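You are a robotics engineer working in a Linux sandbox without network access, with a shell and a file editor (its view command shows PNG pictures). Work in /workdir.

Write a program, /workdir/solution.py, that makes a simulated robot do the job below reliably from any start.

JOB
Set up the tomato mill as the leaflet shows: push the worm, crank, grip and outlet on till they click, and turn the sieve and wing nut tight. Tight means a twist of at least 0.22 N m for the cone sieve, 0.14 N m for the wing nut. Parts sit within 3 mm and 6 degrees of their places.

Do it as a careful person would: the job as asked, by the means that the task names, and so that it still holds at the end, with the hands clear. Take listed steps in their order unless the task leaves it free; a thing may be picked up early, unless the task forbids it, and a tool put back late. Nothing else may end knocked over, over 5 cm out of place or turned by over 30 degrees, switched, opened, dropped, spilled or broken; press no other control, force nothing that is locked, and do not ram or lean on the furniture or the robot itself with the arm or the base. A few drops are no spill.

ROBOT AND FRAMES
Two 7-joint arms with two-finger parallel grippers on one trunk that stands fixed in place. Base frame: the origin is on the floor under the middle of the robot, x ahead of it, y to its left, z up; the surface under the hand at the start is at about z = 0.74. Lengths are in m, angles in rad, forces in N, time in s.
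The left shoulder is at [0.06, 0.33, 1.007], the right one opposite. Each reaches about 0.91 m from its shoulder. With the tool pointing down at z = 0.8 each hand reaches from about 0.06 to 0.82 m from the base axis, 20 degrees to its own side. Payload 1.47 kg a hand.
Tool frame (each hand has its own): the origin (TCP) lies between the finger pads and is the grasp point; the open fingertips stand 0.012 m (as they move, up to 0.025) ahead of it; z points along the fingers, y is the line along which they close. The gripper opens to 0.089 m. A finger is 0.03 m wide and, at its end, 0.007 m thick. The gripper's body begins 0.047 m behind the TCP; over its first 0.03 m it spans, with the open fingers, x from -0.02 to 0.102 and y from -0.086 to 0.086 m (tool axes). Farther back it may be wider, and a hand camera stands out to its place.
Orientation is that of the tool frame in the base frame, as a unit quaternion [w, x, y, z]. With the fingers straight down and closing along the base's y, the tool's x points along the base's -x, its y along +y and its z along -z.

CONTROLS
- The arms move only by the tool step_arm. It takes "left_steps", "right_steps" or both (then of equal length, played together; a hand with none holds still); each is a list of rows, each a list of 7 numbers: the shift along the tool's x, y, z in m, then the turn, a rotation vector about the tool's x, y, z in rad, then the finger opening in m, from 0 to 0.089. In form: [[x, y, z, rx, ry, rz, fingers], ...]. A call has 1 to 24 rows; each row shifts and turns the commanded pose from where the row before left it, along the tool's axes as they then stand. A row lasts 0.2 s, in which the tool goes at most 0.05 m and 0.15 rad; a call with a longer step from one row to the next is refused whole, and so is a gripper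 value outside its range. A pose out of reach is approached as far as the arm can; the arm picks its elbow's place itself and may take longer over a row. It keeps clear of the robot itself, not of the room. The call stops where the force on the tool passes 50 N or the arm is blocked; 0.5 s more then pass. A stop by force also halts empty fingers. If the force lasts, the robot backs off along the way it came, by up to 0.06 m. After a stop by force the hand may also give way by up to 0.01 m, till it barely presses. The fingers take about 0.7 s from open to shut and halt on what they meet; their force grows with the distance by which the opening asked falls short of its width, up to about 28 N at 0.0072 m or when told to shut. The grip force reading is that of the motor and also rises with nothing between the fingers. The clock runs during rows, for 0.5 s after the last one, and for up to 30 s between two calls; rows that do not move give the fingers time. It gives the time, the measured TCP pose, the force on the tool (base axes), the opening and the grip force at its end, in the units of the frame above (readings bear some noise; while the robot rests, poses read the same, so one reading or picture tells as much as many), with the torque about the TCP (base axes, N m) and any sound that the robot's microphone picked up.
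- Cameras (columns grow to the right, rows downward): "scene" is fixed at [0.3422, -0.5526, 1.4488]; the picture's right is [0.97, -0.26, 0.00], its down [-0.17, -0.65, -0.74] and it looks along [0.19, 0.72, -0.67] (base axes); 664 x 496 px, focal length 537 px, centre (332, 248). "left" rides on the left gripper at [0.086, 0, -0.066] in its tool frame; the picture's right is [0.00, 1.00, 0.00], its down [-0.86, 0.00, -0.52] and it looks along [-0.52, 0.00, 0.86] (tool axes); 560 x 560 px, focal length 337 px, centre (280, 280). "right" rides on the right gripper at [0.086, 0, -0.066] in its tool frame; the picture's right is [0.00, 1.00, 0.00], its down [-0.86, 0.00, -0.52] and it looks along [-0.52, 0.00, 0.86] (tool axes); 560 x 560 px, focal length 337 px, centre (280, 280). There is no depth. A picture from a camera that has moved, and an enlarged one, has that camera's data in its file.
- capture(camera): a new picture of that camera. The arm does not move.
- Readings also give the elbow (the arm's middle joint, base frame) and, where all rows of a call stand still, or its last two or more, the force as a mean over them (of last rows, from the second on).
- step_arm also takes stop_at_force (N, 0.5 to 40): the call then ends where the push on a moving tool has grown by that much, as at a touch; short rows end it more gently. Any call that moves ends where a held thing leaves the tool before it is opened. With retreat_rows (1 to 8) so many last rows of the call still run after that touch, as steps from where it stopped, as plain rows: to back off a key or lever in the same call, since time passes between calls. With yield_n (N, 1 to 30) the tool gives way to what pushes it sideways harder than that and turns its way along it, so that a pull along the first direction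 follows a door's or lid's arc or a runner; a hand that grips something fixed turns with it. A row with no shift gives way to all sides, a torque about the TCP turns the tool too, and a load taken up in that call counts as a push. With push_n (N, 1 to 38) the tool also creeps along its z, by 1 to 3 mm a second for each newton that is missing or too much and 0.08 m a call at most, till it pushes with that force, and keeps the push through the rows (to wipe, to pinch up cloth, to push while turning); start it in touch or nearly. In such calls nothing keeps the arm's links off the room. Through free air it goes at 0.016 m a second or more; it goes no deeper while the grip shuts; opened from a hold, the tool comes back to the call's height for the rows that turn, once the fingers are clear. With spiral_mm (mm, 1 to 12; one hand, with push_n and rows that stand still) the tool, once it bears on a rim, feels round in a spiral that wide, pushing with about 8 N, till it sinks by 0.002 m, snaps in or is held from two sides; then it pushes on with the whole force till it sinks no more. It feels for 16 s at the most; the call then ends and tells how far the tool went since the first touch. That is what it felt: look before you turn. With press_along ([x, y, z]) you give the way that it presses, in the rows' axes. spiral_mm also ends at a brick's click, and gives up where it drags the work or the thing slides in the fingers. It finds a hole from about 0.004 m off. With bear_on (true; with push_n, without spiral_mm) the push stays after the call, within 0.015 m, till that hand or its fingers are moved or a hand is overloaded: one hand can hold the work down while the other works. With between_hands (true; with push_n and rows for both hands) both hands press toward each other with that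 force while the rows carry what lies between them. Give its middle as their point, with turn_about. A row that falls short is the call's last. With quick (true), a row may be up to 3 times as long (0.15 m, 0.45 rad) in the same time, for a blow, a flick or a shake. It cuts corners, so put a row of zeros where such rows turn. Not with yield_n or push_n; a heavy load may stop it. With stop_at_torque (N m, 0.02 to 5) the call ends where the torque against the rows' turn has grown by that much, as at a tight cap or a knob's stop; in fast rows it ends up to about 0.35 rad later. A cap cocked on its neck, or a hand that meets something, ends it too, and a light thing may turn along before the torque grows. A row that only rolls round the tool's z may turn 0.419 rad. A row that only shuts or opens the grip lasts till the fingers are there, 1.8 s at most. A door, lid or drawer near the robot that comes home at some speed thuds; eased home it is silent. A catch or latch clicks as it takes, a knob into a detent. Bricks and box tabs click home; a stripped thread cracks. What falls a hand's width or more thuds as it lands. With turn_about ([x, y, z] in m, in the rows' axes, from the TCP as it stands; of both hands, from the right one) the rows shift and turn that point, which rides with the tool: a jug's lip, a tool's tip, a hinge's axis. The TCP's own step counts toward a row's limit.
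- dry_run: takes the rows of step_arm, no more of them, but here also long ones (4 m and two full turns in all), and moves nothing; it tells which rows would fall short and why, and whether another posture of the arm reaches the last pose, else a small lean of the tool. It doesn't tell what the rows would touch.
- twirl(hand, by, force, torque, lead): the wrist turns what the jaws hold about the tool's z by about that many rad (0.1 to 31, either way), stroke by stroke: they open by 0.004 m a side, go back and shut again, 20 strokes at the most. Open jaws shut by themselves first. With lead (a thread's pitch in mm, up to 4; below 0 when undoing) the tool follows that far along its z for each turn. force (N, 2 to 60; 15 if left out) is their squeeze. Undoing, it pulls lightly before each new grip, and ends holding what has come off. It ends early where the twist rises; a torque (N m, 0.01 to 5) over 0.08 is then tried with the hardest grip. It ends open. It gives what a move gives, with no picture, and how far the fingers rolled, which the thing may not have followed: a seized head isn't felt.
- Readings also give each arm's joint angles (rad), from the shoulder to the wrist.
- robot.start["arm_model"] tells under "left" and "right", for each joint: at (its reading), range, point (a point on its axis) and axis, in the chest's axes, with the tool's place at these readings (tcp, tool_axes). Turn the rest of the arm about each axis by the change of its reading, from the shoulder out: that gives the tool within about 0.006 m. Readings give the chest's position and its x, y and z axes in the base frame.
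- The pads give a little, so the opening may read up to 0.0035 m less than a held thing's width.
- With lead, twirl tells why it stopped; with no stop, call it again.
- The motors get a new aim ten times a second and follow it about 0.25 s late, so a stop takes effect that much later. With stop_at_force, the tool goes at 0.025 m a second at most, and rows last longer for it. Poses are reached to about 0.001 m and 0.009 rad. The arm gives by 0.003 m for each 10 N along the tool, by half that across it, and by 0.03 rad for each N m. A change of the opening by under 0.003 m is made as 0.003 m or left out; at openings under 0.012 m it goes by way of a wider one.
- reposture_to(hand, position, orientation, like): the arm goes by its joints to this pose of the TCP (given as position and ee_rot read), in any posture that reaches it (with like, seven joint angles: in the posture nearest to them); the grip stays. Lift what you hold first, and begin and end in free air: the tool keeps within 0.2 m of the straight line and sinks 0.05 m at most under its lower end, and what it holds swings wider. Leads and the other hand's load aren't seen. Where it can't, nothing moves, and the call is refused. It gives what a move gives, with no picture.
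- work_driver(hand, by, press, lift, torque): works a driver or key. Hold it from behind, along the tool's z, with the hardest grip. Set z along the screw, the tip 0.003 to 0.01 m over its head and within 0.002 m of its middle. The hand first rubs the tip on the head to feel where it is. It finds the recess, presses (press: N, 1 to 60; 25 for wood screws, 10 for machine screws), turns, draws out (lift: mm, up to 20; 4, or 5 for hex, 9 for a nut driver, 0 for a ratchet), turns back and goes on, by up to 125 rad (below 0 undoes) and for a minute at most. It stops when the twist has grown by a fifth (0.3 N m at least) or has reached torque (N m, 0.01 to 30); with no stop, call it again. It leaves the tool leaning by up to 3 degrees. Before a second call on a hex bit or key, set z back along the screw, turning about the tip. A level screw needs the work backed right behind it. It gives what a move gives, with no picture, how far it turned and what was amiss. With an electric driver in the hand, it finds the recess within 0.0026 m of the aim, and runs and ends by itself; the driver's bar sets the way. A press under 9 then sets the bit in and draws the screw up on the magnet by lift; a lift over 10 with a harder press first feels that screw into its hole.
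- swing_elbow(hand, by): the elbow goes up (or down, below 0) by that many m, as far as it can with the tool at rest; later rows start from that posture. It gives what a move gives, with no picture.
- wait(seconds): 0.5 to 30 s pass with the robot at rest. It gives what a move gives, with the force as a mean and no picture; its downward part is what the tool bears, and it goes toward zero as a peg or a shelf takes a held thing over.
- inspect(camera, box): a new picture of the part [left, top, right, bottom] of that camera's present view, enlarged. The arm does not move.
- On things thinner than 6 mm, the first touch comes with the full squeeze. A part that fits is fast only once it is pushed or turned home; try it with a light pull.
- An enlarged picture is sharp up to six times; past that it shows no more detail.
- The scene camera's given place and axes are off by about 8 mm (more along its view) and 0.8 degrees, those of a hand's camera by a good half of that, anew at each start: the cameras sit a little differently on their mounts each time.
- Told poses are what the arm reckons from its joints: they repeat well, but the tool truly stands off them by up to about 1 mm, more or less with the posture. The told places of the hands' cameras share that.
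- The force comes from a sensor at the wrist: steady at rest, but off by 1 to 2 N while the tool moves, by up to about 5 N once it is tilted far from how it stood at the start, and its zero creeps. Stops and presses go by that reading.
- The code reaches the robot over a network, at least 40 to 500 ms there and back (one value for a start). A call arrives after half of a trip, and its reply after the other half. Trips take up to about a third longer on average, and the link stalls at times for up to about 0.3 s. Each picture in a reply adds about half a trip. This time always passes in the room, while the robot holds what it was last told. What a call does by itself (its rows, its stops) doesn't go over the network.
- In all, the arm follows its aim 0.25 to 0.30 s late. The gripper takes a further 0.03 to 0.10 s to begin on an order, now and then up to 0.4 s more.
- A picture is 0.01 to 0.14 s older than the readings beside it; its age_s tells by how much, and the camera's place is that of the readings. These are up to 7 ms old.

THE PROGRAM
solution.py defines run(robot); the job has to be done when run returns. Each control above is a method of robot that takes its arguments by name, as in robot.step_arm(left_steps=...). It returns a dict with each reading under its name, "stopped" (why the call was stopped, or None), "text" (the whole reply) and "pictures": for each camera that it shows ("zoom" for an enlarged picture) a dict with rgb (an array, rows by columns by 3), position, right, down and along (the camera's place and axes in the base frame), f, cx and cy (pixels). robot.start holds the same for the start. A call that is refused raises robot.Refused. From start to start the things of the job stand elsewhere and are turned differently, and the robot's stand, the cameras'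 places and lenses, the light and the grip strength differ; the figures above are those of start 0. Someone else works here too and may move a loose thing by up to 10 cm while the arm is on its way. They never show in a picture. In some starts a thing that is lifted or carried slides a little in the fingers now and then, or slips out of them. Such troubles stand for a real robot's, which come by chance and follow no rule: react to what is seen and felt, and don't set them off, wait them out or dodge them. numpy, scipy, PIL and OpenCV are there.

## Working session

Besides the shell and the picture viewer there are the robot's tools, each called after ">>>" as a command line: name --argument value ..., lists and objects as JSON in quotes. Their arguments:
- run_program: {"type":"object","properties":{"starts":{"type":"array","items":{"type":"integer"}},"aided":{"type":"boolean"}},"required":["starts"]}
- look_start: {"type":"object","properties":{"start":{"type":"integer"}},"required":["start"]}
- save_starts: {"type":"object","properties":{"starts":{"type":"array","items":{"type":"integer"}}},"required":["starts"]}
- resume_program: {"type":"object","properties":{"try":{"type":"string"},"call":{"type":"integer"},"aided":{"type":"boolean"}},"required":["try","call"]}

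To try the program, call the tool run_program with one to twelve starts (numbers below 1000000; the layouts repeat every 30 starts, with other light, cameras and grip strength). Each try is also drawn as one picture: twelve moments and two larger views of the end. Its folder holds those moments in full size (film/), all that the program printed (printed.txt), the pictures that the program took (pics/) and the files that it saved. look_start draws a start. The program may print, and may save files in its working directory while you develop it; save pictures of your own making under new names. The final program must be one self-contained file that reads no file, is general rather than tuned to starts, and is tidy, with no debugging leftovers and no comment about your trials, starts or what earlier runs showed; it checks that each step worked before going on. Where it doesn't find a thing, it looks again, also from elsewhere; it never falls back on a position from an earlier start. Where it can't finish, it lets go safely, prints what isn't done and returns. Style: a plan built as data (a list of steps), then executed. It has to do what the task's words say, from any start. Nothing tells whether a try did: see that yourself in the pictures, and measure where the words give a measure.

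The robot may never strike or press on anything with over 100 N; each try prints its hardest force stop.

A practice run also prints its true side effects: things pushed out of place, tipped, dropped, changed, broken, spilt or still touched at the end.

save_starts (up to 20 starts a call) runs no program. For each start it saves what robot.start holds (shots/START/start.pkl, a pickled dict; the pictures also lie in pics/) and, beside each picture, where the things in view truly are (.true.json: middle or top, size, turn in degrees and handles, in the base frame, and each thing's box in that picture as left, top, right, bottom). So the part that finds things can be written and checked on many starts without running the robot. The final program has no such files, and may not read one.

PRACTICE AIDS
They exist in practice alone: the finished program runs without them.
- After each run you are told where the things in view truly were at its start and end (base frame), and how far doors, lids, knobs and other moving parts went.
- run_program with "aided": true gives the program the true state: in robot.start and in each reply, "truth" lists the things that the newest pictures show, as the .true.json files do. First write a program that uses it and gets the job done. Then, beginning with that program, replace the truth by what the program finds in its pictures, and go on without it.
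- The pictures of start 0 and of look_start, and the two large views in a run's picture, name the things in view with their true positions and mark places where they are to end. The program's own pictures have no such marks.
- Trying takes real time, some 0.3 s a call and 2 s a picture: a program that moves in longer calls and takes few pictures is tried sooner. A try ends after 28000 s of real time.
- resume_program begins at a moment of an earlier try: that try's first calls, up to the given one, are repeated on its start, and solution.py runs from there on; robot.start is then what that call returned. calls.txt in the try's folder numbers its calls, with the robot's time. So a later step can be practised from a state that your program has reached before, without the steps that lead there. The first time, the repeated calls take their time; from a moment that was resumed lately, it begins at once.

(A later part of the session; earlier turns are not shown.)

>>> run_program --starts '[49,48,55,56,57,58,59,60,61,62,63,64]'

```text
start 49: the program ran to its end; ended at 1094 s after 537 calls; force stops 0; side effects: none; picture: runs/071_start49/film.png
truly, at the start (base frame, m): brass bush middle [0.283, -0.129, 0.745], turned -124.0 degrees; red hopper middle [0.262, 0.483, 0.778], turned 126.0 degrees; beech pusher middle [0.432, 0.103, 0.796], turned 122.0 degrees; sauce dish middle [0.403, 0.236, 0.758], turned 54.0 degrees; skin cup middle [0.546, 0.197, 0.763], turned 69.0 degrees; white worm middle [0.262, 0.195, 0.766], turned 89.0 degrees; cone sieve middle [0.562, 0.297, 0.794], turned 145.0 degrees; skin outlet middle [0.394, 0.416, 0.759], turned 171.0 degrees; mill crank middle [0.346, -0.03, 0.752], turned 33.0 degrees; wing nut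 middle [0.4, -0.116, 0.753], turned 171.0 degrees; crank grip middle [0.333, 0.111, 0.768], turned -3.0 degrees; oak stave middle [0.395, -0.199, 0.801], turned -180.0 degrees; oak stave middle [0.435, -0.199, 0.801], turned -180.0 degrees; oak stave middle [0.475, -0.199, 0.801], turned -180.0 degrees; oak stave middle [0.395, -0.251, 0.801], turned -180.0 degrees; oak stave middle [0.515, -0.199, 0.801], turned -180.0 degrees
truly, at the end (base frame, m): brass bush middle [0.5, 0.018, 0.87], turned 180.0 degrees; red hopper middle [0.5, 0.069, 0.945], turned -8.0 degrees; beech pusher middle [0.501, 0.069, 0.958], turned 92.0 degrees; sauce dish middle [0.5, 0.172, 0.758], turned 90.0 degrees; skin cup middle [0.501, 0.256, 0.763], turned 144.0 degrees; cone sieve middle [0.5, 0.171, 0.87], turned 0.0 degrees; skin outlet middle [0.5, 0.234, 0.87], turned -180.0 degrees; mill crank middle [0.5, -0.012, 0.825], turned 19.0 degrees; wing nut middle [0.5, -0.02, 0.87], turned -180.0 degrees; crank grip middle [0.5, -0.036, 0.78], turned 0.0 degrees; oak stave middle [0.395, -0.251, 0.801], turned -180.0 degrees; oak stave middle [0.395, -0.199, 0.801], turned -180.0 degrees; oak stave middle [0.435, -0.251, 0.801], turned -180.0 degrees; oak stave middle [0.435, -0.199, 0.801], turned -180.0 degrees; oak stave middle [0.475, -0.251, 0.801], turned -180.0 degrees; oak stave middle [0.475, -0.199, 0.801], turned -180.0 degrees

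start 48: the program ran to its end; ended at 1224 s after 666 calls; force stops 0; side effects: none; picture: runs/071_start48/film.png
truly, at the start (base frame, m): brass bush middle [0.667, -0.006, 0.745], turned -1.0 degrees; red hopper middle [0.457, 0.524, 0.778], turned 11.0 degrees; beech pusher middle [0.594, -0.054, 0.796], turned 61.0 degrees; sauce dish middle [0.69, 0.395, 0.758], turned -118.0 degrees; skin cup middle [0.515, 0.392, 0.763], turned 40.0 degrees; white worm middle [0.404, 0.268, 0.766], turned 82.0 degrees; cone sieve middle [0.623, 0.269, 0.794], turned 59.0 degrees; skin outlet middle [0.53, 0.252, 0.759], turned 177.0 degrees; mill crank middle [0.444, -0.01, 0.752], turned 28.0 degrees; wing nut middle [0.55, 0.181, 0.753], turned 152.0 degrees; crank grip middle [0.557, 0.088, 0.768], turned 52.0 degrees; worm rest middle [0.403, 0.258, 0.751], turned -98.0 degrees
truly, at the end (base frame, m): brass bush middle [0.65, 0.068, 0.87], turned 180.0 degrees; red hopper middle [0.65, 0.119, 0.945], turned -78.0 degrees; beech pusher middle [0.65, 0.118, 0.958], turned -59.0 degrees; sauce dish middle [0.649, 0.222, 0.758], turned -89.0 degrees; skin cup middle [0.65, 0.307, 0.763], turned 10.0 degrees; cone sieve middle [0.65, 0.221, 0.87], turned 0.0 degrees; skin outlet middle [0.65, 0.284, 0.87], turned -180.0 degrees; mill crank middle [0.651, 0.038, 0.825], turned 0.0 degrees; wing nut middle [0.65, 0.03, 0.87], turned -180.0 degrees; crank grip middle [0.651, 0.014, 0.78], turned -180.0 degrees; oak stave middle [0.545, -0.201, 0.801], turned -180.0 degrees; oak stave middle [0.545, -0.149, 0.801], turned -180.0 degrees; oak spacer middle [0.425, -0.27, 0.755], turned 90.0 degrees; oak stave middle [0.585, -0.201, 0.801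], turned -180.0 degrees; oak stave middle [0.585, -0.149, 0.801], turned -180.0 degrees; strainer disc middle [0.44, -0.165, 0.752], turned 90.0 degrees

start 55: the program ran to its end; ended at 1027 s after 560 calls; force stops 0; side effects: none; picture: runs/071_start55/film.png
truly, at the start (base frame, m): brass bush middle [0.573, 0.175, 0.745], turned -37.0 degrees; red hopper middle [0.431, 0.503, 0.778], turned -92.0 degrees; beech pusher middle [0.586, 0.27, 0.796], turned -120.0 degrees; sauce dish middle [0.603, 0.511, 0.758], turned 79.0 degrees; skin cup middle [0.691, 0.222, 0.763], turned -3.0 degrees; white worm middle [0.409, 0.281, 0.766], turned 82.0 degrees; cone sieve middle [0.507, 0.38, 0.794], turned -103.0 degrees; skin outlet middle [0.506, 0.221, 0.759], turned -129.0 degrees; mill crank middle [0.468, 0.096, 0.752], turned -24.0 degrees; wing nut middle [0.654, 0.034, 0.753], turned -129.0 degrees; crank grip middle [0.492, -0.051, 0.768], turned 140.0 degrees; worm rest middle [0.407, 0.271, 0.751], turned -98.0 degrees; oak stave middle [0.545, -0.149, 0.801], turned -180.0 degrees; strainer disc middle [0.44, -0.165, 0.752], turned 90.0 degrees; oak stave middle [0.545, -0.201, 0.801], turned -180.0 degrees; oak stave middle [0.585, -0.149, 0.801], turned -180.0 degrees
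truly, at the end (base frame, m): brass bush middle [0.65, 0.068, 0.87], turned 180.0 degrees; red hopper middle [0.65, 0.119, 0.945], turned -139.0 degrees; beech pusher middle [0.649, 0.119, 0.958], turned -106.0 degrees; sauce dish middle [0.65, 0.222, 0.758], turned 90.0 degrees; skin cup middle [0.649, 0.307, 0.763], turned -2.0 degrees; cone sieve middle [0.65, 0.221, 0.87], turned -180.0 degrees; skin outlet middle [0.65, 0.284, 0.87], turned -180.0 degrees; mill crank middle [0.65, 0.038, 0.825], turned 1.0 degrees; wing nut middle [0.65, 0.03, 0.87], turned 0.0 degrees; crank grip middle [0.651, 0.014, 0.78], turned -180.0 degrees; oak stave middle [0.545, -0.149, 0.801], turned -180.0 degrees; oak spacer middle [0.425, -0.27, 0.755], turned 90.0 degrees; oak stave middle [0.585, -0.201, 0.801], turned -180.0 degrees; oak stave middle [0.585, -0.149, 0.801], turned -180.0 degrees; strainer disc middle [0.44, -0.165, 0.752], turned 90.0 degrees; oak stave middle [0.625, -0.201, 0.801], turned -180.0 degrees

start 56: the program ran to its end; ended at 1209 s after 586 calls; force stops 1, the hardest at 54 N; side effects: none; picture: runs/071_start56/film.png
truly, at the start (base frame, m): brass bush middle [0.324, -0.117, 0.745], turned 119.0 degrees; red hopper middle [0.295, 0.422, 0.778], turned -21.0 degrees; beech pusher middle [0.324, 0.155, 0.796], turned 167.0 degrees; sauce dish middle [0.578, 0.363, 0.758], turned 156.0 degrees; skin cup middle [0.59, 0.157, 0.763], turned -75.0 degrees; white worm middle [0.257, 0.196, 0.766], turned 89.0 degrees; cone sieve middle [0.405, 0.224, 0.794], turned 59.0 degrees; skin outlet middle [0.44, 0.124, 0.759], turned -41.0 degrees; mill crank middle [0.298, -0.052, 0.752], turned 1.0 degrees; wing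 nut middle [0.511, 0.185, 0.753], turned 34.0 degrees; crank grip middle [0.23, 0.023, 0.768], turned 52.0 degrees; oak stave middle [0.395, -0.249, 0.801], turned -180.0 degrees; oak stave middle [0.435, -0.249, 0.801], turned -180.0 degrees; oak stave middle [0.475, -0.249, 0.801], turned -180.0 degrees; oak stave middle [0.395, -0.301, 0.801], turned -180.0 degrees; oak stave middle [0.515, -0.249, 0.801], turned -180.0 degrees
truly, at the end (base frame, m): brass bush middle [0.5, -0.032, 0.87], turned -180.0 degrees; red hopper middle [0.5, 0.019, 0.945], turned -138.0 degrees; beech pusher middle [0.5, 0.019, 0.958], turned 122.0 degrees; sauce dish middle [0.5, 0.122, 0.758], turned 90.0 degrees; skin cup middle [0.5, 0.207, 0.763], turned -16.0 degrees; cone sieve middle [0.5, 0.121, 0.87], turned -180.0 degrees; skin outlet middle [0.5, 0.184, 0.87], turned 0.0 degrees; mill crank middle [0.5, -0.062, 0.825], turned 71.0 degrees; wing nut middle [0.5, -0.07, 0.87], turned -180.0 degrees; crank grip middle [0.5, -0.086, 0.78], turned 0.0 degrees; oak stave middle [0.395, -0.301, 0.801], turned -180.0 degrees; oak stave middle [0.395, -0.249, 0.801], turned -180.0 degrees; oak stave middle [0.435, -0.301, 0.801], turned -180.0 degrees; oak stave middle [0.435, -0.249, 0.801], turned -180.0 degrees; oak stave middle [0.475, -0.301, 0.801], turned -180.0 degrees; oak spacer middle [0.275, -0.37, 0.755], turned 90.0 degrees

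start 57: the program ran to its end; ended at 1769 s after 1036 calls; force stops 0; side effects: none; picture: runs/071_start57/film.png
truly, at the start (base frame, m): brass bush middle [0.672, -0.09, 0.745], turned 93.0 degrees; red hopper middle [0.437, 0.412, 0.778], turned 84.0 degrees; beech pusher middle [0.525, 0.042, 0.796], turned 39.0 degrees; sauce dish middle [0.62, 0.391, 0.758], turned 36.0 degrees; skin cup middle [0.733, 0.196, 0.763], turned 2.0 degrees; white worm middle [0.431, 0.159, 0.766], turned 85.0 degrees; cone sieve middle [0.526, 0.242, 0.794], turned 147.0 degrees; skin outlet middle [0.647, 0.148, 0.759], turned -5.0 degrees; mill crank middle [0.431, -0.059, 0.752], turned -4.0 degrees; wing nut middle [0.565, -0.17, 0.753], turned -19.0 degrees; crank grip middle [0.622, -0.169, 0.768], turned -77.0 degrees; oak stave middle [0.545, -0.249, 0.801], turned -180.0 degrees; strainer disc middle [0.44, -0.265, 0.752], turned 90.0 degrees; oak stave middle [0.585, -0.249, 0.801], turned -180.0 degrees; oak stave middle [0.545, -0.301, 0.801], turned -180.0 degrees; worm rest middle [0.43, 0.149, 0.751], turned -95.0 degrees
truly, at the end (base frame, m): brass bush middle [0.65, -0.032, 0.87], turned 0.0 degrees; red hopper middle [0.65, 0.019, 0.945], turned -82.0 degrees; beech pusher middle [0.651, 0.018, 0.958], turned 25.0 degrees; sauce dish middle [0.62, 0.391, 0.758], turned 36.0 degrees; skin cup middle [0.461, 0.299, 0.763], turned -100.0 degrees; cone sieve middle [0.65, 0.121, 0.87], turned -180.0 degrees; skin outlet middle [0.65, 0.184, 0.87], turned 0.0 degrees; mill crank middle [0.65, -0.062, 0.825], turned 179.0 degrees; wing nut middle [0.65, -0.07, 0.87], turned 0.0 degrees; crank grip middle [0.649, -0.086, 0.78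], turned 0.0 degrees; oak stave middle [0.545, -0.249, 0.801], turned -180.0 degrees; oak spacer middle [0.425, -0.37, 0.755], turned 90.0 degrees; oak stave middle [0.585, -0.301, 0.801], turned -180.0 degrees; strainer disc middle [0.44, -0.265, 0.752], turned 90.0 degrees; oak stave middle [0.585, -0.249, 0.801], turned -180.0 degrees; oak stave middle [0.625, -0.301, 0.801], turned -180.0 degrees

start 58: the program ran to its end; ended at 701 s after 241 calls; force stops 0; side effects: none; picture: runs/071_start58/film.png
truly, at the start (base frame, m): brass bush middle [0.626, 0.06, 0.745], turned -119.0 degrees; red hopper middle [0.408, 0.634, 0.778], turned 155.0 degrees; beech pusher middle [0.668, 0.372, 0.796], turned -103.0 degrees; sauce dish middle [0.625, 0.633, 0.758], turned -81.0 degrees; skin cup middle [0.668, 0.464, 0.763], turned -26.0 degrees; white worm middle [0.374, 0.416, 0.766], turned 83.0 degrees; cone sieve middle [0.543, 0.389, 0.794], turned -172.0 degrees; skin outlet middle [0.501, 0.303, 0.759], turned -163.0 degrees; mill crank middle [0.456, 0.209, 0.752], turned -6.0 degrees; wing nut middle [0.678, 0.22, 0.753], turned -29.0 degrees; crank grip middle [0.415, 0.134, 0.768], turned -147.0 degrees; oak stave middle [0.495, 0.001, 0.801], turned -180.0 degrees; oak stave middle [0.495, -0.051, 0.801], turned -180.0 degrees; oak stave middle [0.535, 0.001, 0.801], turned -180.0 degrees; strainer disc middle [0.39, -0.015, 0.752], turned 90.0 degrees; worm rest middle [0.372, 0.406, 0.751], turned -97.0 degrees
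truly, at the end (base frame, m): brass bush middle [0.6, 0.218, 0.87], turned 180.0 degrees; red hopper middle [0.408, 0.634, 0.778], turned 155.0 degrees; sauce dish middle [0.625, 0.633, 0.758], turned -81.0 degrees; skin cup middle [0.668, 0.464, 0.763], turned -26.0 degrees; white worm middle [0.6, 0.294, 0.87], turned -180.0 degrees; cone sieve middle [0.543, 0.389, 0.794], turned -172.0 degrees; skin outlet middle [0.501, 0.303, 0.759], turned -163.0 degrees; mill crank middle [0.6, 0.188, 0.825], turned 8.0 degrees; wing nut middle [0.556, 0.117, 0.753], turned -54.0 degrees; crank grip middle [0.415, 0.134, 0.768], turned -147.0 degrees; oak stave middle [0.495, -0.051, 0.801], turned -180.0 degrees; oak stave middle [0.495, 0.001, 0.801], turned -180.0 degrees; oak stave middle [0.535, -0.051, 0.801], turned -180.0 degrees; oak stave middle [0.535, 0.001, 0.801], turned -180.0 degrees; worm rest middle [0.372, 0.406, 0.751], turned -97.0 degrees; oak spacer middle [0.375, -0.12, 0.755], turned 90.0 degrees

start 59: the program ran to its end; ended at 1001 s after 520 calls; force stops 0; side effects: none; picture: runs/071_start59/film.png
truly, at the start (base frame, m): brass bush middle [0.244, -0.12, 0.745], turned -85.0 degrees; red hopper middle [0.293, 0.455, 0.778], turned -61.0 degrees; beech pusher middle [0.457, 0.286, 0.796], turned -65.0 degrees; sauce dish middle [0.595, 0.226, 0.758], turned 180.0 degrees; skin cup middle [0.584, 0.422, 0.763], turned 60.0 degrees; white worm middle [0.264, 0.2, 0.766], turned 94.0 degrees; cone sieve middle [0.454, 0.465, 0.794], turned -34.0 degrees; skin outlet middle [0.426, 0.205, 0.759], turned -66.0 degrees; mill crank middle [0.298, -0.032, 0.752], turned 3.0 degrees; wing nut middle [0.463, -0.107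, 0.753], turned -177.0 degrees; crank grip middle [0.396, 0.019, 0.768], turned -129.0 degrees; oak stave middle [0.395, -0.199, 0.801], turned -180.0 degrees; oak stave middle [0.435, -0.199, 0.801], turned -180.0 degrees; oak stave middle [0.475, -0.199, 0.801], turned -180.0 degrees; oak stave middle [0.515, -0.199, 0.801], turned -180.0 degrees; oak stave middle [0.395, -0.251, 0.801], turned -180.0 degrees
truly, at the end (base frame, m): brass bush middle [0.5, 0.018, 0.87], turned -180.0 degrees; red hopper middle [0.5, 0.069, 0.945], turned 167.0 degrees; beech pusher middle [0.5, 0.069, 0.958], turned -96.0 degrees; sauce dish middle [0.5, 0.172, 0.758], turned -90.0 degrees; skin cup middle [0.5, 0.257, 0.763], turned -16.0 degrees; cone sieve middle [0.5, 0.171, 0.87], turned -180.0 degrees; skin outlet middle [0.5, 0.234, 0.87], turned 0.0 degrees; mill crank middle [0.5, -0.012, 0.825], turned 1.0 degrees; wing nut middle [0.5, -0.02, 0.87], turned 0.0 degrees; crank grip middle [0.5, -0.036, 0.78], turned -180.0 degrees; oak stave middle [0.395, -0.251, 0.801], turned -180.0 degrees; oak stave middle [0.395, -0.199, 0.801], turned -180.0 degrees; oak stave middle [0.435, -0.251, 0.801], turned -180.0 degrees; oak stave middle [0.435, -0.199, 0.801], turned -180.0 degrees; oak stave middle [0.475, -0.251, 0.801], turned -180.0 degrees; oak stave middle [0.475, -0.199, 0.801], turned -180.0 degrees

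start 60: the program ran to its end; ended at 1141 s after 609 calls; force stops 0; side effects: none; picture: runs/071_start60/film.png
truly, at the start (base frame, m): brass bush middle [0.642, -0.152, 0.745], turned -152.0 degrees; red hopper middle [0.436, 0.39, 0.778], turned 28.0 degrees; beech pusher middle [0.498, -0.118, 0.796], turned 177.0 degrees; sauce dish middle [0.657, 0.298, 0.758], turned 63.0 degrees; skin cup middle [0.721, 0.121, 0.763], turned 150.0 degrees; white worm middle [0.431, 0.171, 0.766], turned 88.0 degrees; cone sieve middle [0.515, 0.238, 0.794], turned 110.0 degrees; skin outlet middle [0.631, 0.141, 0.759], turned -26.0 degrees; mill crank middle [0.501, -0.019, 0.752], turned -9.0 degrees; wing nut middle [0.377, -0.178, 0.753], turned 72.0 degrees; crank grip middle [0.706, -0.129, 0.768], turned -20.0 degrees; oak stave middle [0.545, -0.249, 0.801], turned -180.0 degrees; oak stave middle [0.545, -0.301, 0.801], turned -180.0 degrees; oak stave middle [0.585, -0.249, 0.801], turned -180.0 degrees; oak stave middle [0.585, -0.301, 0.801], turned -180.0 degrees; strainer disc middle [0.44, -0.265, 0.752], turned 90.0 degrees
truly, at the end (base frame, m): brass bush middle [0.65, -0.032, 0.87], turned -180.0 degrees; red hopper middle [0.65, 0.02, 0.945], turned -107.0 degrees; beech pusher middle [0.65, 0.02, 0.958], turned 177.0 degrees; sauce dish middle [0.651, 0.121, 0.758], turned 90.0 degrees; skin cup middle [0.65, 0.206, 0.763], turned -118.0 degrees; cone sieve middle [0.65, 0.121, 0.87], turned 0.0 degrees; skin outlet middle [0.65, 0.184, 0.87], turned 0.0 degrees; mill crank middle [0.649, -0.062, 0.825], turned 180.0 degrees; wing nut middle [0.65, -0.07, 0.87], turned -180.0 degrees; crank grip middle [0.649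, -0.086, 0.78], turned 0.0 degrees; oak stave middle [0.545, -0.301, 0.801], turned -180.0 degrees; oak stave middle [0.545, -0.249, 0.801], turned -180.0 degrees; oak spacer middle [0.425, -0.37, 0.755], turned 90.0 degrees; oak stave middle [0.585, -0.301, 0.801], turned -180.0 degrees; oak stave middle [0.585, -0.249, 0.801], turned -180.0 degrees; strainer disc middle [0.44, -0.265, 0.752], turned 90.0 degrees

start 61: the program ran to its end; ended at 1144 s after 651 calls; force stops 0; side effects: none; picture: runs/071_start61/film.png
truly, at the start (base frame, m): brass bush middle [0.59, 0.159, 0.745], turned -16.0 degrees; red hopper middle [0.447, 0.643, 0.778], turned 162.0 degrees; beech pusher middle [0.48, 0.334, 0.796], turned 136.0 degrees; sauce dish middle [0.671, 0.673, 0.758], turned 100.0 degrees; skin cup middle [0.458, 0.255, 0.763], turned 5.0 degrees; white worm middle [0.397, 0.427, 0.766], turned 87.0 degrees; cone sieve middle [0.639, 0.543, 0.794], turned 164.0 degrees; skin outlet middle [0.72, 0.403, 0.759], turned 152.0 degrees; mill crank middle [0.494, 0.12, 0.752], turned 34.0 degrees; wing nut middle [0.345, 0.188, 0.753], turned 12.0 degrees; crank grip middle [0.718, 0.319, 0.768], turned 68.0 degrees; oak stave middle [0.495, 0.001, 0.801], turned -180.0 degrees; worm rest middle [0.397, 0.417, 0.751], turned -93.0 degrees; oak stave middle [0.495, -0.051, 0.801], turned -180.0 degrees; oak stave middle [0.535, 0.001, 0.801], turned -180.0 degrees; oak stave middle [0.535, -0.051, 0.801], turned -180.0 degrees
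truly, at the end (base frame, m): brass bush middle [0.6, 0.218, 0.87], turned 180.0 degrees; red hopper middle [0.601, 0.269, 0.945], turned 88.0 degrees; beech pusher middle [0.602, 0.269, 0.958], turned -179.0 degrees; sauce dish middle [0.601, 0.372, 0.758], turned 91.0 degrees; skin cup middle [0.601, 0.457, 0.763], turned 36.0 degrees; cone sieve middle [0.6, 0.371, 0.87], turned 0.0 degrees; skin outlet middle [0.6, 0.434, 0.87], turned 0.0 degrees; mill crank middle [0.6, 0.188, 0.825], turned 1.0 degrees; wing nut middle [0.6, 0.18, 0.87], turned 0.0 degrees; crank grip middle [0.6, 0.164, 0.78], turned -180.0 degrees; oak stave middle [0.495, -0.051, 0.801], turned -180.0 degrees; oak stave middle [0.495, 0.001, 0.801], turned -180.0 degrees; oak stave middle [0.535, -0.051, 0.801], turned -180.0 degrees; worm rest middle [0.396, 0.417, 0.751], turned -93.0 degrees; oak stave middle [0.535, 0.001, 0.801], turned -180.0 degrees; oak spacer middle [0.375, -0.12, 0.755], turned 90.0 degrees

start 62: the program ran to its end; ended at 1434 s after 645 calls; force stops 0; side effects: none; picture: runs/071_start62/film.png
truly, at the start (base frame, m): brass bush middle [0.71, 0.117, 0.745], turned 73.0 degrees; red hopper middle [0.427, 0.629, 0.778], turned -71.0 degrees; beech pusher middle [0.637, 0.107, 0.796], turned -113.0 degrees; sauce dish middle [0.711, 0.555, 0.758], turned -45.0 degrees; skin cup middle [0.543, 0.343, 0.763], turned 157.0 degrees; white worm middle [0.398, 0.385, 0.766], turned 87.0 degrees; cone sieve middle [0.506, 0.458, 0.794], turned -178.0 degrees; skin outlet middle [0.668, 0.373, 0.759], turned -119.0 degrees; mill crank middle [0.528, 0.253, 0.752], turned 6.0 degrees; wing nut middle [0.539, 0.155, 0.753], turned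 41.0 degrees; crank grip middle [0.445, 0.115, 0.768], turned 44.0 degrees; oak stave middle [0.545, -0.049, 0.801], turned -180.0 degrees; oak stave middle [0.545, -0.101, 0.801], turned -180.0 degrees; oak stave middle [0.585, -0.049, 0.801], turned -180.0 degrees; strainer disc middle [0.44, -0.065, 0.752], turned 90.0 degrees; oak stave middle [0.585, -0.101, 0.801], turned -180.0 degrees
truly, at the end (base frame, m): brass bush middle [0.65, 0.168, 0.87], turned 0.0 degrees; red hopper middle [0.65, 0.219, 0.945], turned -132.0 degrees; beech pusher middle [0.649, 0.218, 0.958], turned -173.0 degrees; sauce dish middle [0.65, 0.321, 0.758], turned -90.0 degrees; skin cup middle [0.65, 0.406, 0.763], turned 147.0 degrees; cone sieve middle [0.65, 0.321, 0.87], turned 0.0 degrees; skin outlet middle [0.65, 0.384, 0.87], turned 0.0 degrees; mill crank middle [0.65, 0.138, 0.825], turned 1.0 degrees; wing nut middle [0.65, 0.13, 0.87], turned 0.0 degrees; crank grip middle [0.65, 0.114, 0.78], turned 0.0 degrees; oak stave middle [0.545, -0.101, 0.801], turned -180.0 degrees; oak stave middle [0.545, -0.049, 0.801], turned -180.0 degrees; worm rest middle [0.397, 0.374, 0.751], turned -92.0 degrees; oak spacer middle [0.425, -0.17, 0.755], turned 90.0 degrees; oak stave middle [0.585, -0.101, 0.801], turned -180.0 degrees; oak stave middle [0.585, -0.049, 0.801], turned -180.0 degrees

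start 63: the program ran to its end; ended at 1523 s after 651 calls; force stops 0; side effects: none; picture: runs/071_start63/film.png
truly, at the start (base frame, m): brass bush middle [0.436, -0.072, 0.745], turned 92.0 degrees; red hopper middle [0.343, 0.476, 0.778], turned -11.0 degrees; beech pusher middle [0.522, 0.015, 0.796], turned 153.0 degrees; sauce dish middle [0.598, 0.465, 0.758], turned -171.0 degrees; skin cup middle [0.434, 0.276, 0.763], turned 142.0 degrees; white worm middle [0.304, 0.24, 0.766], turned 101.0 degrees; cone sieve middle [0.558, 0.265, 0.794], turned 69.0 degrees; skin outlet middle [0.643, 0.266, 0.759], turned -108.0 degrees; mill crank middle [0.347, 0.07, 0.752], turned -11.0 degrees; wing nut middle [0.614, -0.054, 0.753], turned 153.0 degrees; crank grip middle [0.417, 0.146, 0.768], turned 33.0 degrees; oak stave middle [0.445, -0.149, 0.801], turned -180.0 degrees; oak stave middle [0.485, -0.149, 0.801], turned -180.0 degrees; oak stave middle [0.445, -0.201, 0.801], turned -180.0 degrees; oak stave middle [0.525, -0.149, 0.801], turned -180.0 degrees; oak stave middle [0.485, -0.201, 0.801], turned -180.0 degrees
truly, at the end (base frame, m): brass bush middle [0.55, 0.068, 0.87], turned -180.0 degrees; red hopper middle [0.55, 0.119, 0.945], turned -131.0 degrees; beech pusher middle [0.55, 0.118, 0.958], turned 137.0 degrees; sauce dish middle [0.549, 0.221, 0.758], turned 90.0 degrees; skin cup middle [0.549, 0.309, 0.763], turned 172.0 degrees; cone sieve middle [0.55, 0.221, 0.87], turned 0.0 degrees; skin outlet middle [0.55, 0.284, 0.87], turned 0.0 degrees; mill crank middle [0.55, 0.038, 0.825], turned 1.0 degrees; wing nut middle [0.55, 0.03, 0.87], turned 0.0 degrees; crank grip middle [0.551, 0.014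, 0.78], turned 0.0 degrees; oak stave middle [0.445, -0.149, 0.801], turned -180.0 degrees; oak stave middle [0.485, -0.201, 0.801], turned -180.0 degrees; oak stave middle [0.485, -0.149, 0.801], turned -180.0 degrees; oak stave middle [0.525, -0.201, 0.801], turned -180.0 degrees; oak stave middle [0.525, -0.149, 0.801], turned -180.0 degrees; oak spacer middle [0.325, -0.27, 0.755], turned 90.0 degrees

start 64: the program ran to its end; ended at 1186 s after 624 calls; force stops 0; side effects: none; picture: runs/071_start64/film.png
truly, at the start (base frame, m): brass bush middle [0.47, -0.087, 0.745], turned -148.0 degrees; red hopper middle [0.324, 0.423, 0.778], turned -119.0 degrees; beech pusher middle [0.424, 0.042, 0.796], turned -106.0 degrees; sauce dish middle [0.483, 0.405, 0.758], turned 165.0 degrees; skin cup middle [0.606, 0.172, 0.763], turned 67.0 degrees; white worm middle [0.291, 0.142, 0.766], turned 90.0 degrees; cone sieve middle [0.481, 0.256, 0.794], turned -28.0 degrees; skin outlet middle [0.568, 0.265, 0.759], turned 141.0 degrees; mill crank middle [0.331, -0.046, 0.752], turned -3.0 degrees; wing nut middle [0.604, -0.19, 0.753], turned 64.0 degrees; crank grip middle [0.404, 0.162, 0.768], turned 75.0 degrees; oak stave middle [0.445, -0.249, 0.801], turned -180.0 degrees; oak stave middle [0.485, -0.249, 0.801], turned -180.0 degrees; oak stave middle [0.525, -0.249, 0.801], turned -180.0 degrees; oak stave middle [0.445, -0.301, 0.801], turned -180.0 degrees; oak stave middle [0.485, -0.301, 0.801], turned -180.0 degrees
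truly, at the end (base frame, m): brass bush middle [0.55, -0.032, 0.87], turned -180.0 degrees; red hopper middle [0.55, 0.018, 0.945], turned 124.0 degrees; beech pusher middle [0.55, 0.019, 0.958], turned -75.0 degrees; sauce dish middle [0.549, 0.121, 0.758], turned 90.0 degrees; skin cup middle [0.549, 0.207, 0.763], turned 137.0 degrees; cone sieve middle [0.55, 0.121, 0.87], turned 180.0 degrees; skin outlet middle [0.55, 0.184, 0.87], turned 180.0 degrees; mill crank middle [0.55, -0.062, 0.825], turned 4.0 degrees; wing nut middle [0.55, -0.07, 0.87], turned -180.0 degrees; crank grip middle [0.55, -0.086, 0.78], turned 0.0 degrees; oak stave middle [0.445, -0.301, 0.801], turned -180.0 degrees; oak stave middle [0.445, -0.249, 0.801], turned -180.0 degrees; oak stave middle [0.485, -0.301, 0.801], turned -180.0 degrees; oak stave middle [0.485, -0.249, 0.801], turned -180.0 degrees; oak stave middle [0.525, -0.301, 0.801], turned -180.0 degrees; oak spacer middle [0.325, -0.37, 0.755], turned 90.0 degrees
```

```bash
cd /workdir; ./ov2 071 2>&1 | grep -v REFUSED | uniq -c | cut -c1-170; grep -h SNAPSHOT runs/071*/log.txt | sed 's/.*rss//' | sort -n | tail -2; echo NEAR; grep -c NEAR runs/071*/log.txt | grep -v ":0"; echo DE; grep -o "^ *[0-9]* t=.* de [0-9]*" runs/071*/log.txt | awk '{print $NF,$1,$2}' | sort -n | tail -12; grep -n "passed its limit" runs/071_start56/log.txt | cut -c1-200
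```

```text
      1 ## 071_start48
      5 rss 326
      1 push the grip on till it clicks: the right arm stopped on its way: stopped (right hand): the held thing left the tool; the commanded pose is now the measured on
      8 rss 326
      1 ## 071_start49
      5 rss 327
      6 rss 344
      2 rss 348
      1 ## 071_start55
     13 rss 336
      1 ## 071_start56
      1 rss 336
      3 rss 341
      1 turn the wing nut tight: the left arm stopped on its way: stopped (left hand): the force on the tool passed its limit at 54 N (the readings are from after the s
      1 turn the wing nut tight: the wing nut would not go on as it sat in the fingers
      9 rss 341
      1 ## 071_start57
      2 rss 336
      1 slide the bush on the shaft: a part has been moved
      4 rss 336
      1 turn the sieve tight: the left arm stopped on its way: stopped (left hand): the held thing left the tool; the commanded pose is now the measured one
      1 turn the sieve tight: the sieve would not go on as it sat in the fingers
      1 turn the sieve tight: a part has been moved
      4 rss 336
      1 set the cup under the outlet: the left arm does not come into the posture that it needs
      1 [1013] cup FAILED real 2170s cpu 258s rss 336
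      1 ## 071_start58
      4 rss 328
      1 turn the wing nut tight: the fingers did not close on the wing nut
      1 turn the wing nut tight: a part has been moved
      1 turn the wing nut tight: the left arm finds no free way
      1 [228] wing nut FAILED real 1442s cpu 361s rss 328
      1 ## 071_start59
     13 rss 330
      1 ## 071_start60
      1 rss 334
      1 push the worm in till it clicks: a part has been moved
     12 rss 334
      1 ## 071_start61
      4 rss 328
      9 rss 350
      1 ## 071_start62
      3 rss 336
      1 push the crank on till it clicks: a part has been moved
     10 rss 336
      1 ## 071_start63
     13 rss 336
      1 ## 071_start64
      5 rss 334
      6 rss 352
      1 set the dish under the sieve: the left arm stopped on its way: stopped in row 2 (left hand): the force on the tool changed by as much as was asked; the commande
      2 rss 352
 352
 352
NEAR
runs/071_start48/log.txt:4
runs/071_start55/log.txt:7
runs/071_start64/log.txt:1
DE
237 runs/071_start62/log.txt: 342
247 runs/071_start60/log.txt: 405
248 runs/071_start62/log.txt: 300
255 runs/071_start62/log.txt: 332
256 runs/071_start60/log.txt: 407
261 runs/071_start62/log.txt: 305
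266 runs/071_start60/log.txt: 409
268 runs/071_start62/log.txt: 307
276 runs/071_start62/log.txt: 312
279 runs/071_start62/log.txt: 314
286 runs/071_start62/log.txt: 319
293 runs/071_start60/log.txt: 414
245:    197 t=414.4 reposture_to l  p=[ 14.11 168.7  -58.2 ] F=[ 2.2  4.2 -1.1] M=[-0.2   0.18  0.04] g=20.0/27.6 dq 0.22 like=[-0.07  0.13  0.39  1.95  0.16  0.91 -2.46] q=[-0.1   0.34  0.37  2.09  0
247:turn the wing nut tight: the left arm stopped on its way: stopped (left hand): the force on the tool passed its limit at 54 N (the readings are from after the stop); the commanded pose is now the 
```

```bash
cd /workdir; cat > ov2 <<'E'
#!/bin/bash
for d in /workdir/runs/$1*; do echo "## $(basename $d) $(grep SNAPSHOT $d/log.txt | tail -1 | sed 's/SNAPSHOT//') refused $(grep -c REFUSED $d/log.txt) leant $(grep -c leant $d/log.txt) near $(grep -c NEAR $d/log.txt) limit $(grep -c '^ .*passed its limit' $d/log.txt)"; grep -v '^\[\|^ ' $d/log.txt | cut -c1-130 | uniq -c | sed 's/^ *//'; done
E
echo 57; grep -n "=====" runs/071_start57/log.txt | tail -1; grep -n "=====" -A14 runs/071_start57/log.txt | tail -14 | sed -e 's/\(left\|right\) joints allow[^]]*\]//;s/F=.*g=/g=/' | cut -c1-230; grep -v '^\[\|^ ' runs/071_start57/log.txt | tail -9 | cut -c1-120; grep SNAP runs/071_start57/log.txt | tail -10
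```

```text
57
797:[586] ===== set the cup under the outlet
798-[586] > put_on (cup)
799-[586] < handling (cup . . ()) (Way(0.25 left w56 tilt45 at [-189.  280. -130.] z [-0.18  0.68 -0.71]) Way(0.91 left w56 tilt45 at [  -0.  188. -130.] z [ 0.61 -0.35 -0.71])) cpu 0.6
800-[586] > pick (cup Way(0.25 left w56 tilt45 at [-189.  280. -130.] z [-0.18  0.68 -0.71]))
801-    587 t=1245.6 reposture_to l  p=[-287.34  -67.87  150.76] g=39.3/0.1 dq 0.21 like=[ 0.81  0.04  0.23  1.86 -0.33  1.29 -1.6 ] q=[ 0.61  0.04  0.44  1.86 -0.34  1.3  -1.59]  
802-    588 t=1247.8 reposture_to l  p=[-203.14   62.48   30.43] g=39.3/0.0 dq 0.04 like=[ 0.73  0.26  0.01  1.91 -0.37  1.3  -1.12] q=[ 0.7   0.26  0.05  1.92 -0.38  1.3  -1.11]  
803-    589 t=1249.1 reposture_to l  p=[-183.31  144.02  -15.51] g=39.3/0.1 dq 0.03 like=[ 0.78  0.37 -0.18  1.94 -0.4   1.3  -0.88] q=[ 0.75  0.36 -0.15  1.94 -0.41  1.31 -0.87]  
804-    590 t=1250.2 reposture_to l  p=[-176.08  231.18  -42.87] g=39.3/0.2 dq 0.03 like=[ 0.85  0.48 -0.41  1.97 -0.41  1.29 -0.65] q=[ 0.83  0.47 -0.38  1.97 -0.42  1.3  -0.64]  
805-    591 t=1251.4 wait l {'seconds': 0.5} p=[-176.08  230.88  -42.57] g=39.3/0.1   
806-    592 t=1253.5 step_arm l  p=[-175.49  231.88  -42.27] g=71.9/0.1 de 2  
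807-[593] close_look left cup 0.84 [461.35 299.2  763.1 ] moved [0.75 0.  ]
808-[594] < glance (left) False cpu 0.1
809-[594] < glance (right) False cpu 0.0
810-    595 t=1257.5 step_arm l {'stop_at_force': 5} p=[-187.09  273.21  -85.15] g=71.9/0.1 de 13  
811-    596 t=1259.1 step_arm l  p=[-187.19  273.41  -85.05] g=54.8/27.2 de 0  
turn the sieve tight: a part has been moved
set the cup under the outlet: the left arm does not come into the posture that it needs
set the cup under the outlet: the left arm does not come into the posture that it needs
set the cup under the outlet: the left arm does not come into the posture that it needs
set the cup under the outlet: the left arm does not come into the posture that it needs
set the cup under the outlet: the left arm does not come into the posture that it needs
set the cup under the outlet: the left arm does not come into the posture that it needs
set the cup under the outlet: the left arm does not come into the posture that it needs
set the cup under the outlet: the left arm does not come into the posture that it needs
[559] SNAPSHOT hopper done real 1671s cpu 236s rss 336
[586] SNAPSHOT pusher done real 1711s cpu 242s rss 336
[650] SNAPSHOT setback real 1773s cpu 246s rss 336
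[701] SNAPSHOT setback real 1822s cpu 247s rss 336
[752] SNAPSHOT setback real 1871s cpu 249s rss 336
[803] SNAPSHOT setback real 1929s cpu 250s rss 336
[855] SNAPSHOT setback real 1985s cpu 252s rss 336
[907] SNAPSHOT setback real 2039s cpu 254s rss 336
[960] SNAPSHOT setback real 2110s cpu 256s rss 336
[1013] SNAPSHOT cup FAILED real 2170s cpu 258s rss 336
```

```bash
cd /workdir; echo 56; sed -n 232,248p runs/071_start56/log.txt | sed -e 's/\(left\|right\) joints allow[^]]*\]//;s/M=.*g=/g=/' | cut -c1-250; echo 58; ./sh 071_start58 185 232 170 | awk '!s[$0]++' | grep -v boxed_in | head -70
```

```text
56
    186 t=398.0 reposture_to l  p=[ 21.65 172.59 -40.44] F=[ 0.   0.  -0.4] g=35.5/0.0 dq 0.04 like=[-0.1   0.33  0.36  2.05  0.02  0.9  -2.32] q=[-0.14  0.33  0.4   2.05  0.    0.9  -2.31]  
    187 t=399.3 wait l {'seconds': 0.5} p=[ 21.55 172.69 -40.44] F=[ 0.   0.  -0.3] g=35.5/0.0   
[188] close_look left wing nut 0.73 [511.46 184.79 752.12] moved [0.42 0.15]
[190] close_look left wing nut 0.73 [511.45 184.87 752.13] moved [0.34 0.12]
[190] < glance (left) False cpu 0.4
[192] close_look right wing nut 0.57 [511.57 186.25 752.21] moved [1.07 0.75]
[192] < glance (right) False cpu 0.4
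    193 t=405.0 step_arm l {'stop_at_force': 5} p=[  12.31  166.54 -100.02] F=[ 0.2  0.  -0.7] g=35.5/0.1 de 31  
    194 t=406.4 step_arm l  p=[  12.21  166.54 -100.12] F=[ 0.2  0.  -0.5] g=20.0/28.3 de 0  
    195 t=408.7 step_arm l {'stop_at_force': 8} p=[ 12.62 167.31 -62.12] F=[-0.3  1.2 -3.8] g=20.0/27.6 de 24  
[196] load wing nut 0.7735051311972962 change in tool [-2.32  0.24  0.95  0.63  1.38 -0.16] middle [ 12.15 167.45 -80.75]
[196] > put_down (left .)
[196] > line_up (left .)
    197 t=414.4 reposture_to l  p=[ 14.11 168.7  -58.2 ] F=[ 2.2  4.2 -1.1] g=20.0/27.6 dq 0.22 like=[-0.07  0.13  0.39  1.95  0.16  0.91 -2.46] q=[-0.1   0.34  0.37  2.09  0.    0.84 -2.3 ] STOP stops so far: 1, the hardest at 54 N | stopped (left h
    198 t=415.7 step_arm l {'stop_at_force': 20} p=[ 15.59 174.51 -61.61] F=[ 0.2  0.  -0.7] g=20.0/28.0 de 3   | stops so far: 1, the hardest at 54 N
turn the wing nut tight: the left arm stopped on its way: stopped (left hand): the force on the tool passed its limit at 54 N (the readings are from after the stop); the commanded pose is now the measured one
[198] SNAPSHOT setback real 738s cpu 118s rss 341
58
 185 s l {'push_n': 23.70, 'yield_n': 2} p=[ -5.26 -95.67 18.28] F=[ -0.3 -22.3 0.8] g=11.2/0.2 de 9 | heard: snap
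 186 s l {'push_n': 1.0, 'yield_n': 2} p=[ -4.46 -95.97 16.69] F=[-0.3 -2.3 0.8] g=11.2/0.1 de 5 
 187 s l {'stop_at_force': 20} p=[ -4.79 -123.97 16.49] F=[ 0.3 0.9 -0.7] g=11.2/0.0 de 12 
[187] > check (crank)
 188 rp l p=[ -48.27 -113.61 61.4 ] F=[-0.1 0.6 -0.3] g=11.2/0.1 dq 0.12 
 189 wait l {'seconds': 0.5} p=[ -48.27 -113.71 61.4 ] F=[ 0. 0.6 -0.6] g=11.2/0.0 
[190] on mill crank 0.54 200 [0.5 0.8 0.18] tilt 0.5 roll -0.0 middle [ 0.42 -81.71 -45.37]
[190] SNAPSHOT crank done real 682s cpu 99s rss 328
[190] ===== turn the wing nut tight
[190] > put_on (wing nut)
[190] < handling (wing nut . . ()) (Way(inf) Way(inf)) cpu 0.6
[190] < handling (wing nut . . (hopper outlet cup pusher grip sieve dish)) (Way(inf) Way(inf)) cpu 0.5
[190] < handling (wing nut . . ()) (Way(0.72 right w20 tilt40 at [-210. -20. -130.] z [ 0.56 0.32 -0.77]) Way(1.39 right w20 tilt40 at [ -0. -80. 0.] z [ 0.46 0.77 -0.45]
[190] < handling (wing nut . . (hopper outlet cup pusher grip sieve dish)) (Way(inf) Way(inf)) cpu 0.6
[190] < handling (wing nut . . () (. . . . . . . . . . . . . . . . . . . . . (Way(1.32 left w42 tilt40 at [-210. -32. -120.] z [-0. -0.77 -0.64]) Way(3.43 left w42 tilt40
[190] > set_aside (wing nut (. .) .)
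[190] < handling (wing nut . . () (. . . . . . . . . . . . . . . . . . . . . (Way(0.49 left w20 tilt10 at [ 50. -120. -130.] z [-0.09 0.15 -0.98]) Way(2.44 left w20 tilt1
[190] < handling (wing nut . . () (. . . . . . . . . . . . . . . . . . . . . (Way(inf) Way(inf)) cpu 3.5
[190] > pick (wing nut Way(0.49 left w20 tilt10 at [ 50. -120. -130.] z [-0.09 0.15 -0.98])
 191 rp l p=[ 11.91 -195.39 94.47] F=[ 0.2 0.5 -0.7] g=11.2/0.1 dq 0.02 
 192 rp l p=[ 57.01 -131.53 -40.59] F=[ 0.2 -0.1 -0.7] g=11.2/0.0 dq 0.00 
 193 wait l {'seconds': 0.5} p=[ 56.81 -131.53 -40.69] F=[ 0.2 0.1 -0.6] g=11.2/0.0 
 194 s l p=[ 56.81 -131.53 -40.69] F=[ 0.3 0.1 -0.6] g=36.0/0.1 de 0 
[195] close_look left wing nut 0.7 [651.42 148.42 752.01] moved [0.35 0.26]
[196] < glance (left) False cpu 0.1
[198] close_look right wing nut 0.59 [652.61 148.37 752.16] moved [1.47 0.14]
[198] < glance (right) False cpu 0.4
 199 s l {'stop_at_force': 5} p=[ 51.52 -121.88 -99.89] F=[ 0.6 0.1 -0.3] g=36.0/0.1 de 16 
 200 s l p=[ 51.12 -121.78 -99.69] F=[ 0.2 0.1 -0.4] g=0.0/21.7 de 1 
 201 s l p=[ 51.12 -121.78 -99.69] F=[ 0.2 0.3 -0.4] g=36.0/0.0 de 0 
 202 s l {'stop_at_force': 20} p=[ 57.17 -130.13 -41.59] F=[ 0. 0. -0.7] g=36.0/0.0 de 14 
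turn the wing nut tight: the fingers did not close on the wing nut
[202] SNAPSHOT setback real 776s cpu 132s rss 328
[202] > put_on (wing nut)
[202] < handling (wing nut . . ()) (Way(inf) Way(inf)) cpu 0.6
[202] < handling (wing nut . . (hopper outlet cup pusher grip sieve dish)) (Way(inf) Way(inf)) cpu 0.4
[202] < handling (wing nut . . ()) (Way(0.72 right w20 tilt40 at [-210. -20. -130.] z [ 0.56 0.32 -0.77]) Way(1.39 right w20 tilt40 at [ -0. -80. 0.] z [ 0.46 0.77 -0.45]
[202] < handling (wing nut . . ()) (Way(inf) Way(inf)) cpu 0.5
[202] < handling (wing nut . . () (. . . . . . . . . . . . . . . . . . . . . (Way(1.37 left w42 tilt40 at [-210. -32. -120.] z [-0. -0.77 -0.64]) Way(3.46 left w42 tilt40
[202] > set_aside (wing nut (. .) .)
[202] < handling (wing nut . . () (. . . . . . . . . . . . . . . . . . . . . (Way(0.44 left w20 tilt10 at [ 50. -120. -130.] z [-0.09 0.15 -0.98]) Way(2.49 left w20 tilt1
[202] < handling (wing nut . . () (. . . . . . . . . . . . . . . . . . . . . (Way(inf) Way(inf)) cpu 3.2
[202] > pick (wing nut Way(0.44 left w20 tilt10 at [ 50. -120. -130.] z [-0.09 0.15 -0.98])
[203] close_look left wing nut 0.09 [650.95 148.36 752. ] moved [0.47 6.58]
[203] > search (wing nut .)
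 204 rp l p=[ 36.06 -141.5 79.72] F=[ 0.1 0.6 -0.8] g=36.0/0.1 dq 0.02 
 205 rp l p=[ 16.82 -143.73 135.7 ] F=[-0.1 0.2 -0.4] g=36.0/0.1 dq 0.06 
 206 rp l p=[ -8.91 -144.43 185.09] F=[ 0. 0.8 -0.1] g=36.0/0.0 dq 0.08 
 207 wait l {'seconds': 0.5} p=[ -8.91 -144.53 185.19] F=[ 0.2 0.7 -0.1] g=36.0/0.0 
[209] close_look left wing nut 0.69 [558.76 116.92 752.28] moved [0.26 0.39]
turn the wing nut tight: a part has been moved
[209] SNAPSHOT setback real 891s cpu 161s rss 328
[209] > put_on (wing nut)
[209] < handling (wing nut . . ()) (Way(0.76 left w20 tilt40 at [ -42. -152. -130.] z [ 0.37 -0.52 -0.77]) Way(1.82 left w20 tilt40 at [ -0. -80. 0.] z [ 0.49 0.77 -0.41]
[209] < handling (wing nut . . (hopper outlet cup pusher grip sieve dish)) (Way(0.76 left w20 tilt40 at [ -42. -152. -130.] z [ 0.37 -0.52 -0.77]) Way(1.82 left w20 tilt4
[209] > pick (wing nut Way(0.76 left w20 tilt40 at [ -42. -152. -130.] z [ 0.37 -0.52 -0.77])
 210 rp l p=[ -70.59 -146.46 91.13] F=[ 0.6 0.4 -0.5] g=36.0/0.1 dq 0.02 
 211 rp l p=[-110.16 -184.52 61.74] F=[ 0.5 -0.4 -0.2] g=36.0/0.0 dq 0.05 
 212 rp l p=[-109.23 -193.37 -27.36] F=[ 0.4 0. -0.1] g=36.0/0.0 dq 0.06 
 213 rp l p=[ -92.48 -164.16 -53.92] F=[ 0.3 0.3 -0.1] g=36.0/0.0 dq 0.06 
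 214 rp l p=[ -66.36 -115.17 -52.55] F=[ 0.5 0.3 -0.3] g=36.0/0.1 dq 0.06 
 215 wait l {'seconds': 0.5} p=[ -66.36 -115.67 -52.55] F=[ 0.6 0.2 -0.3] g=36.0/0.0 
[216] close_look left wing nut 0.76 [557.21 115.74 752.29] moved [1.95 0.48]
[217] < glance (left) False cpu 0.1
[219] close_look right wing nut 0.64 [558.17 116.11 752.22] moved [1. 0.79]
[219] < glance (right) False cpu 0.3
 220 s l {'stop_at_force': 5} p=[ -47.55 -148.37 -99.59] F=[ 0.1 0.7 -0.2] g=36.0/0.0 de 59 
 221 s l p=[ -47.55 -148.57 -99.59] F=[0.2 0.8 0. ] g=20.0/27.9 de 0 
 222 s l {'stop_at_force': 8} p=[ -47.2 -148.9 -59.09] F=[ 0.2 0.6 -0.4] g=20.0/28.0 de 34 
[223] load wing nut 0.78 change in tool [-1.21 -0.37 -1.16 -0.53 -0.98 0.02] middle [ -43.54 -153.97 -75.74]
```

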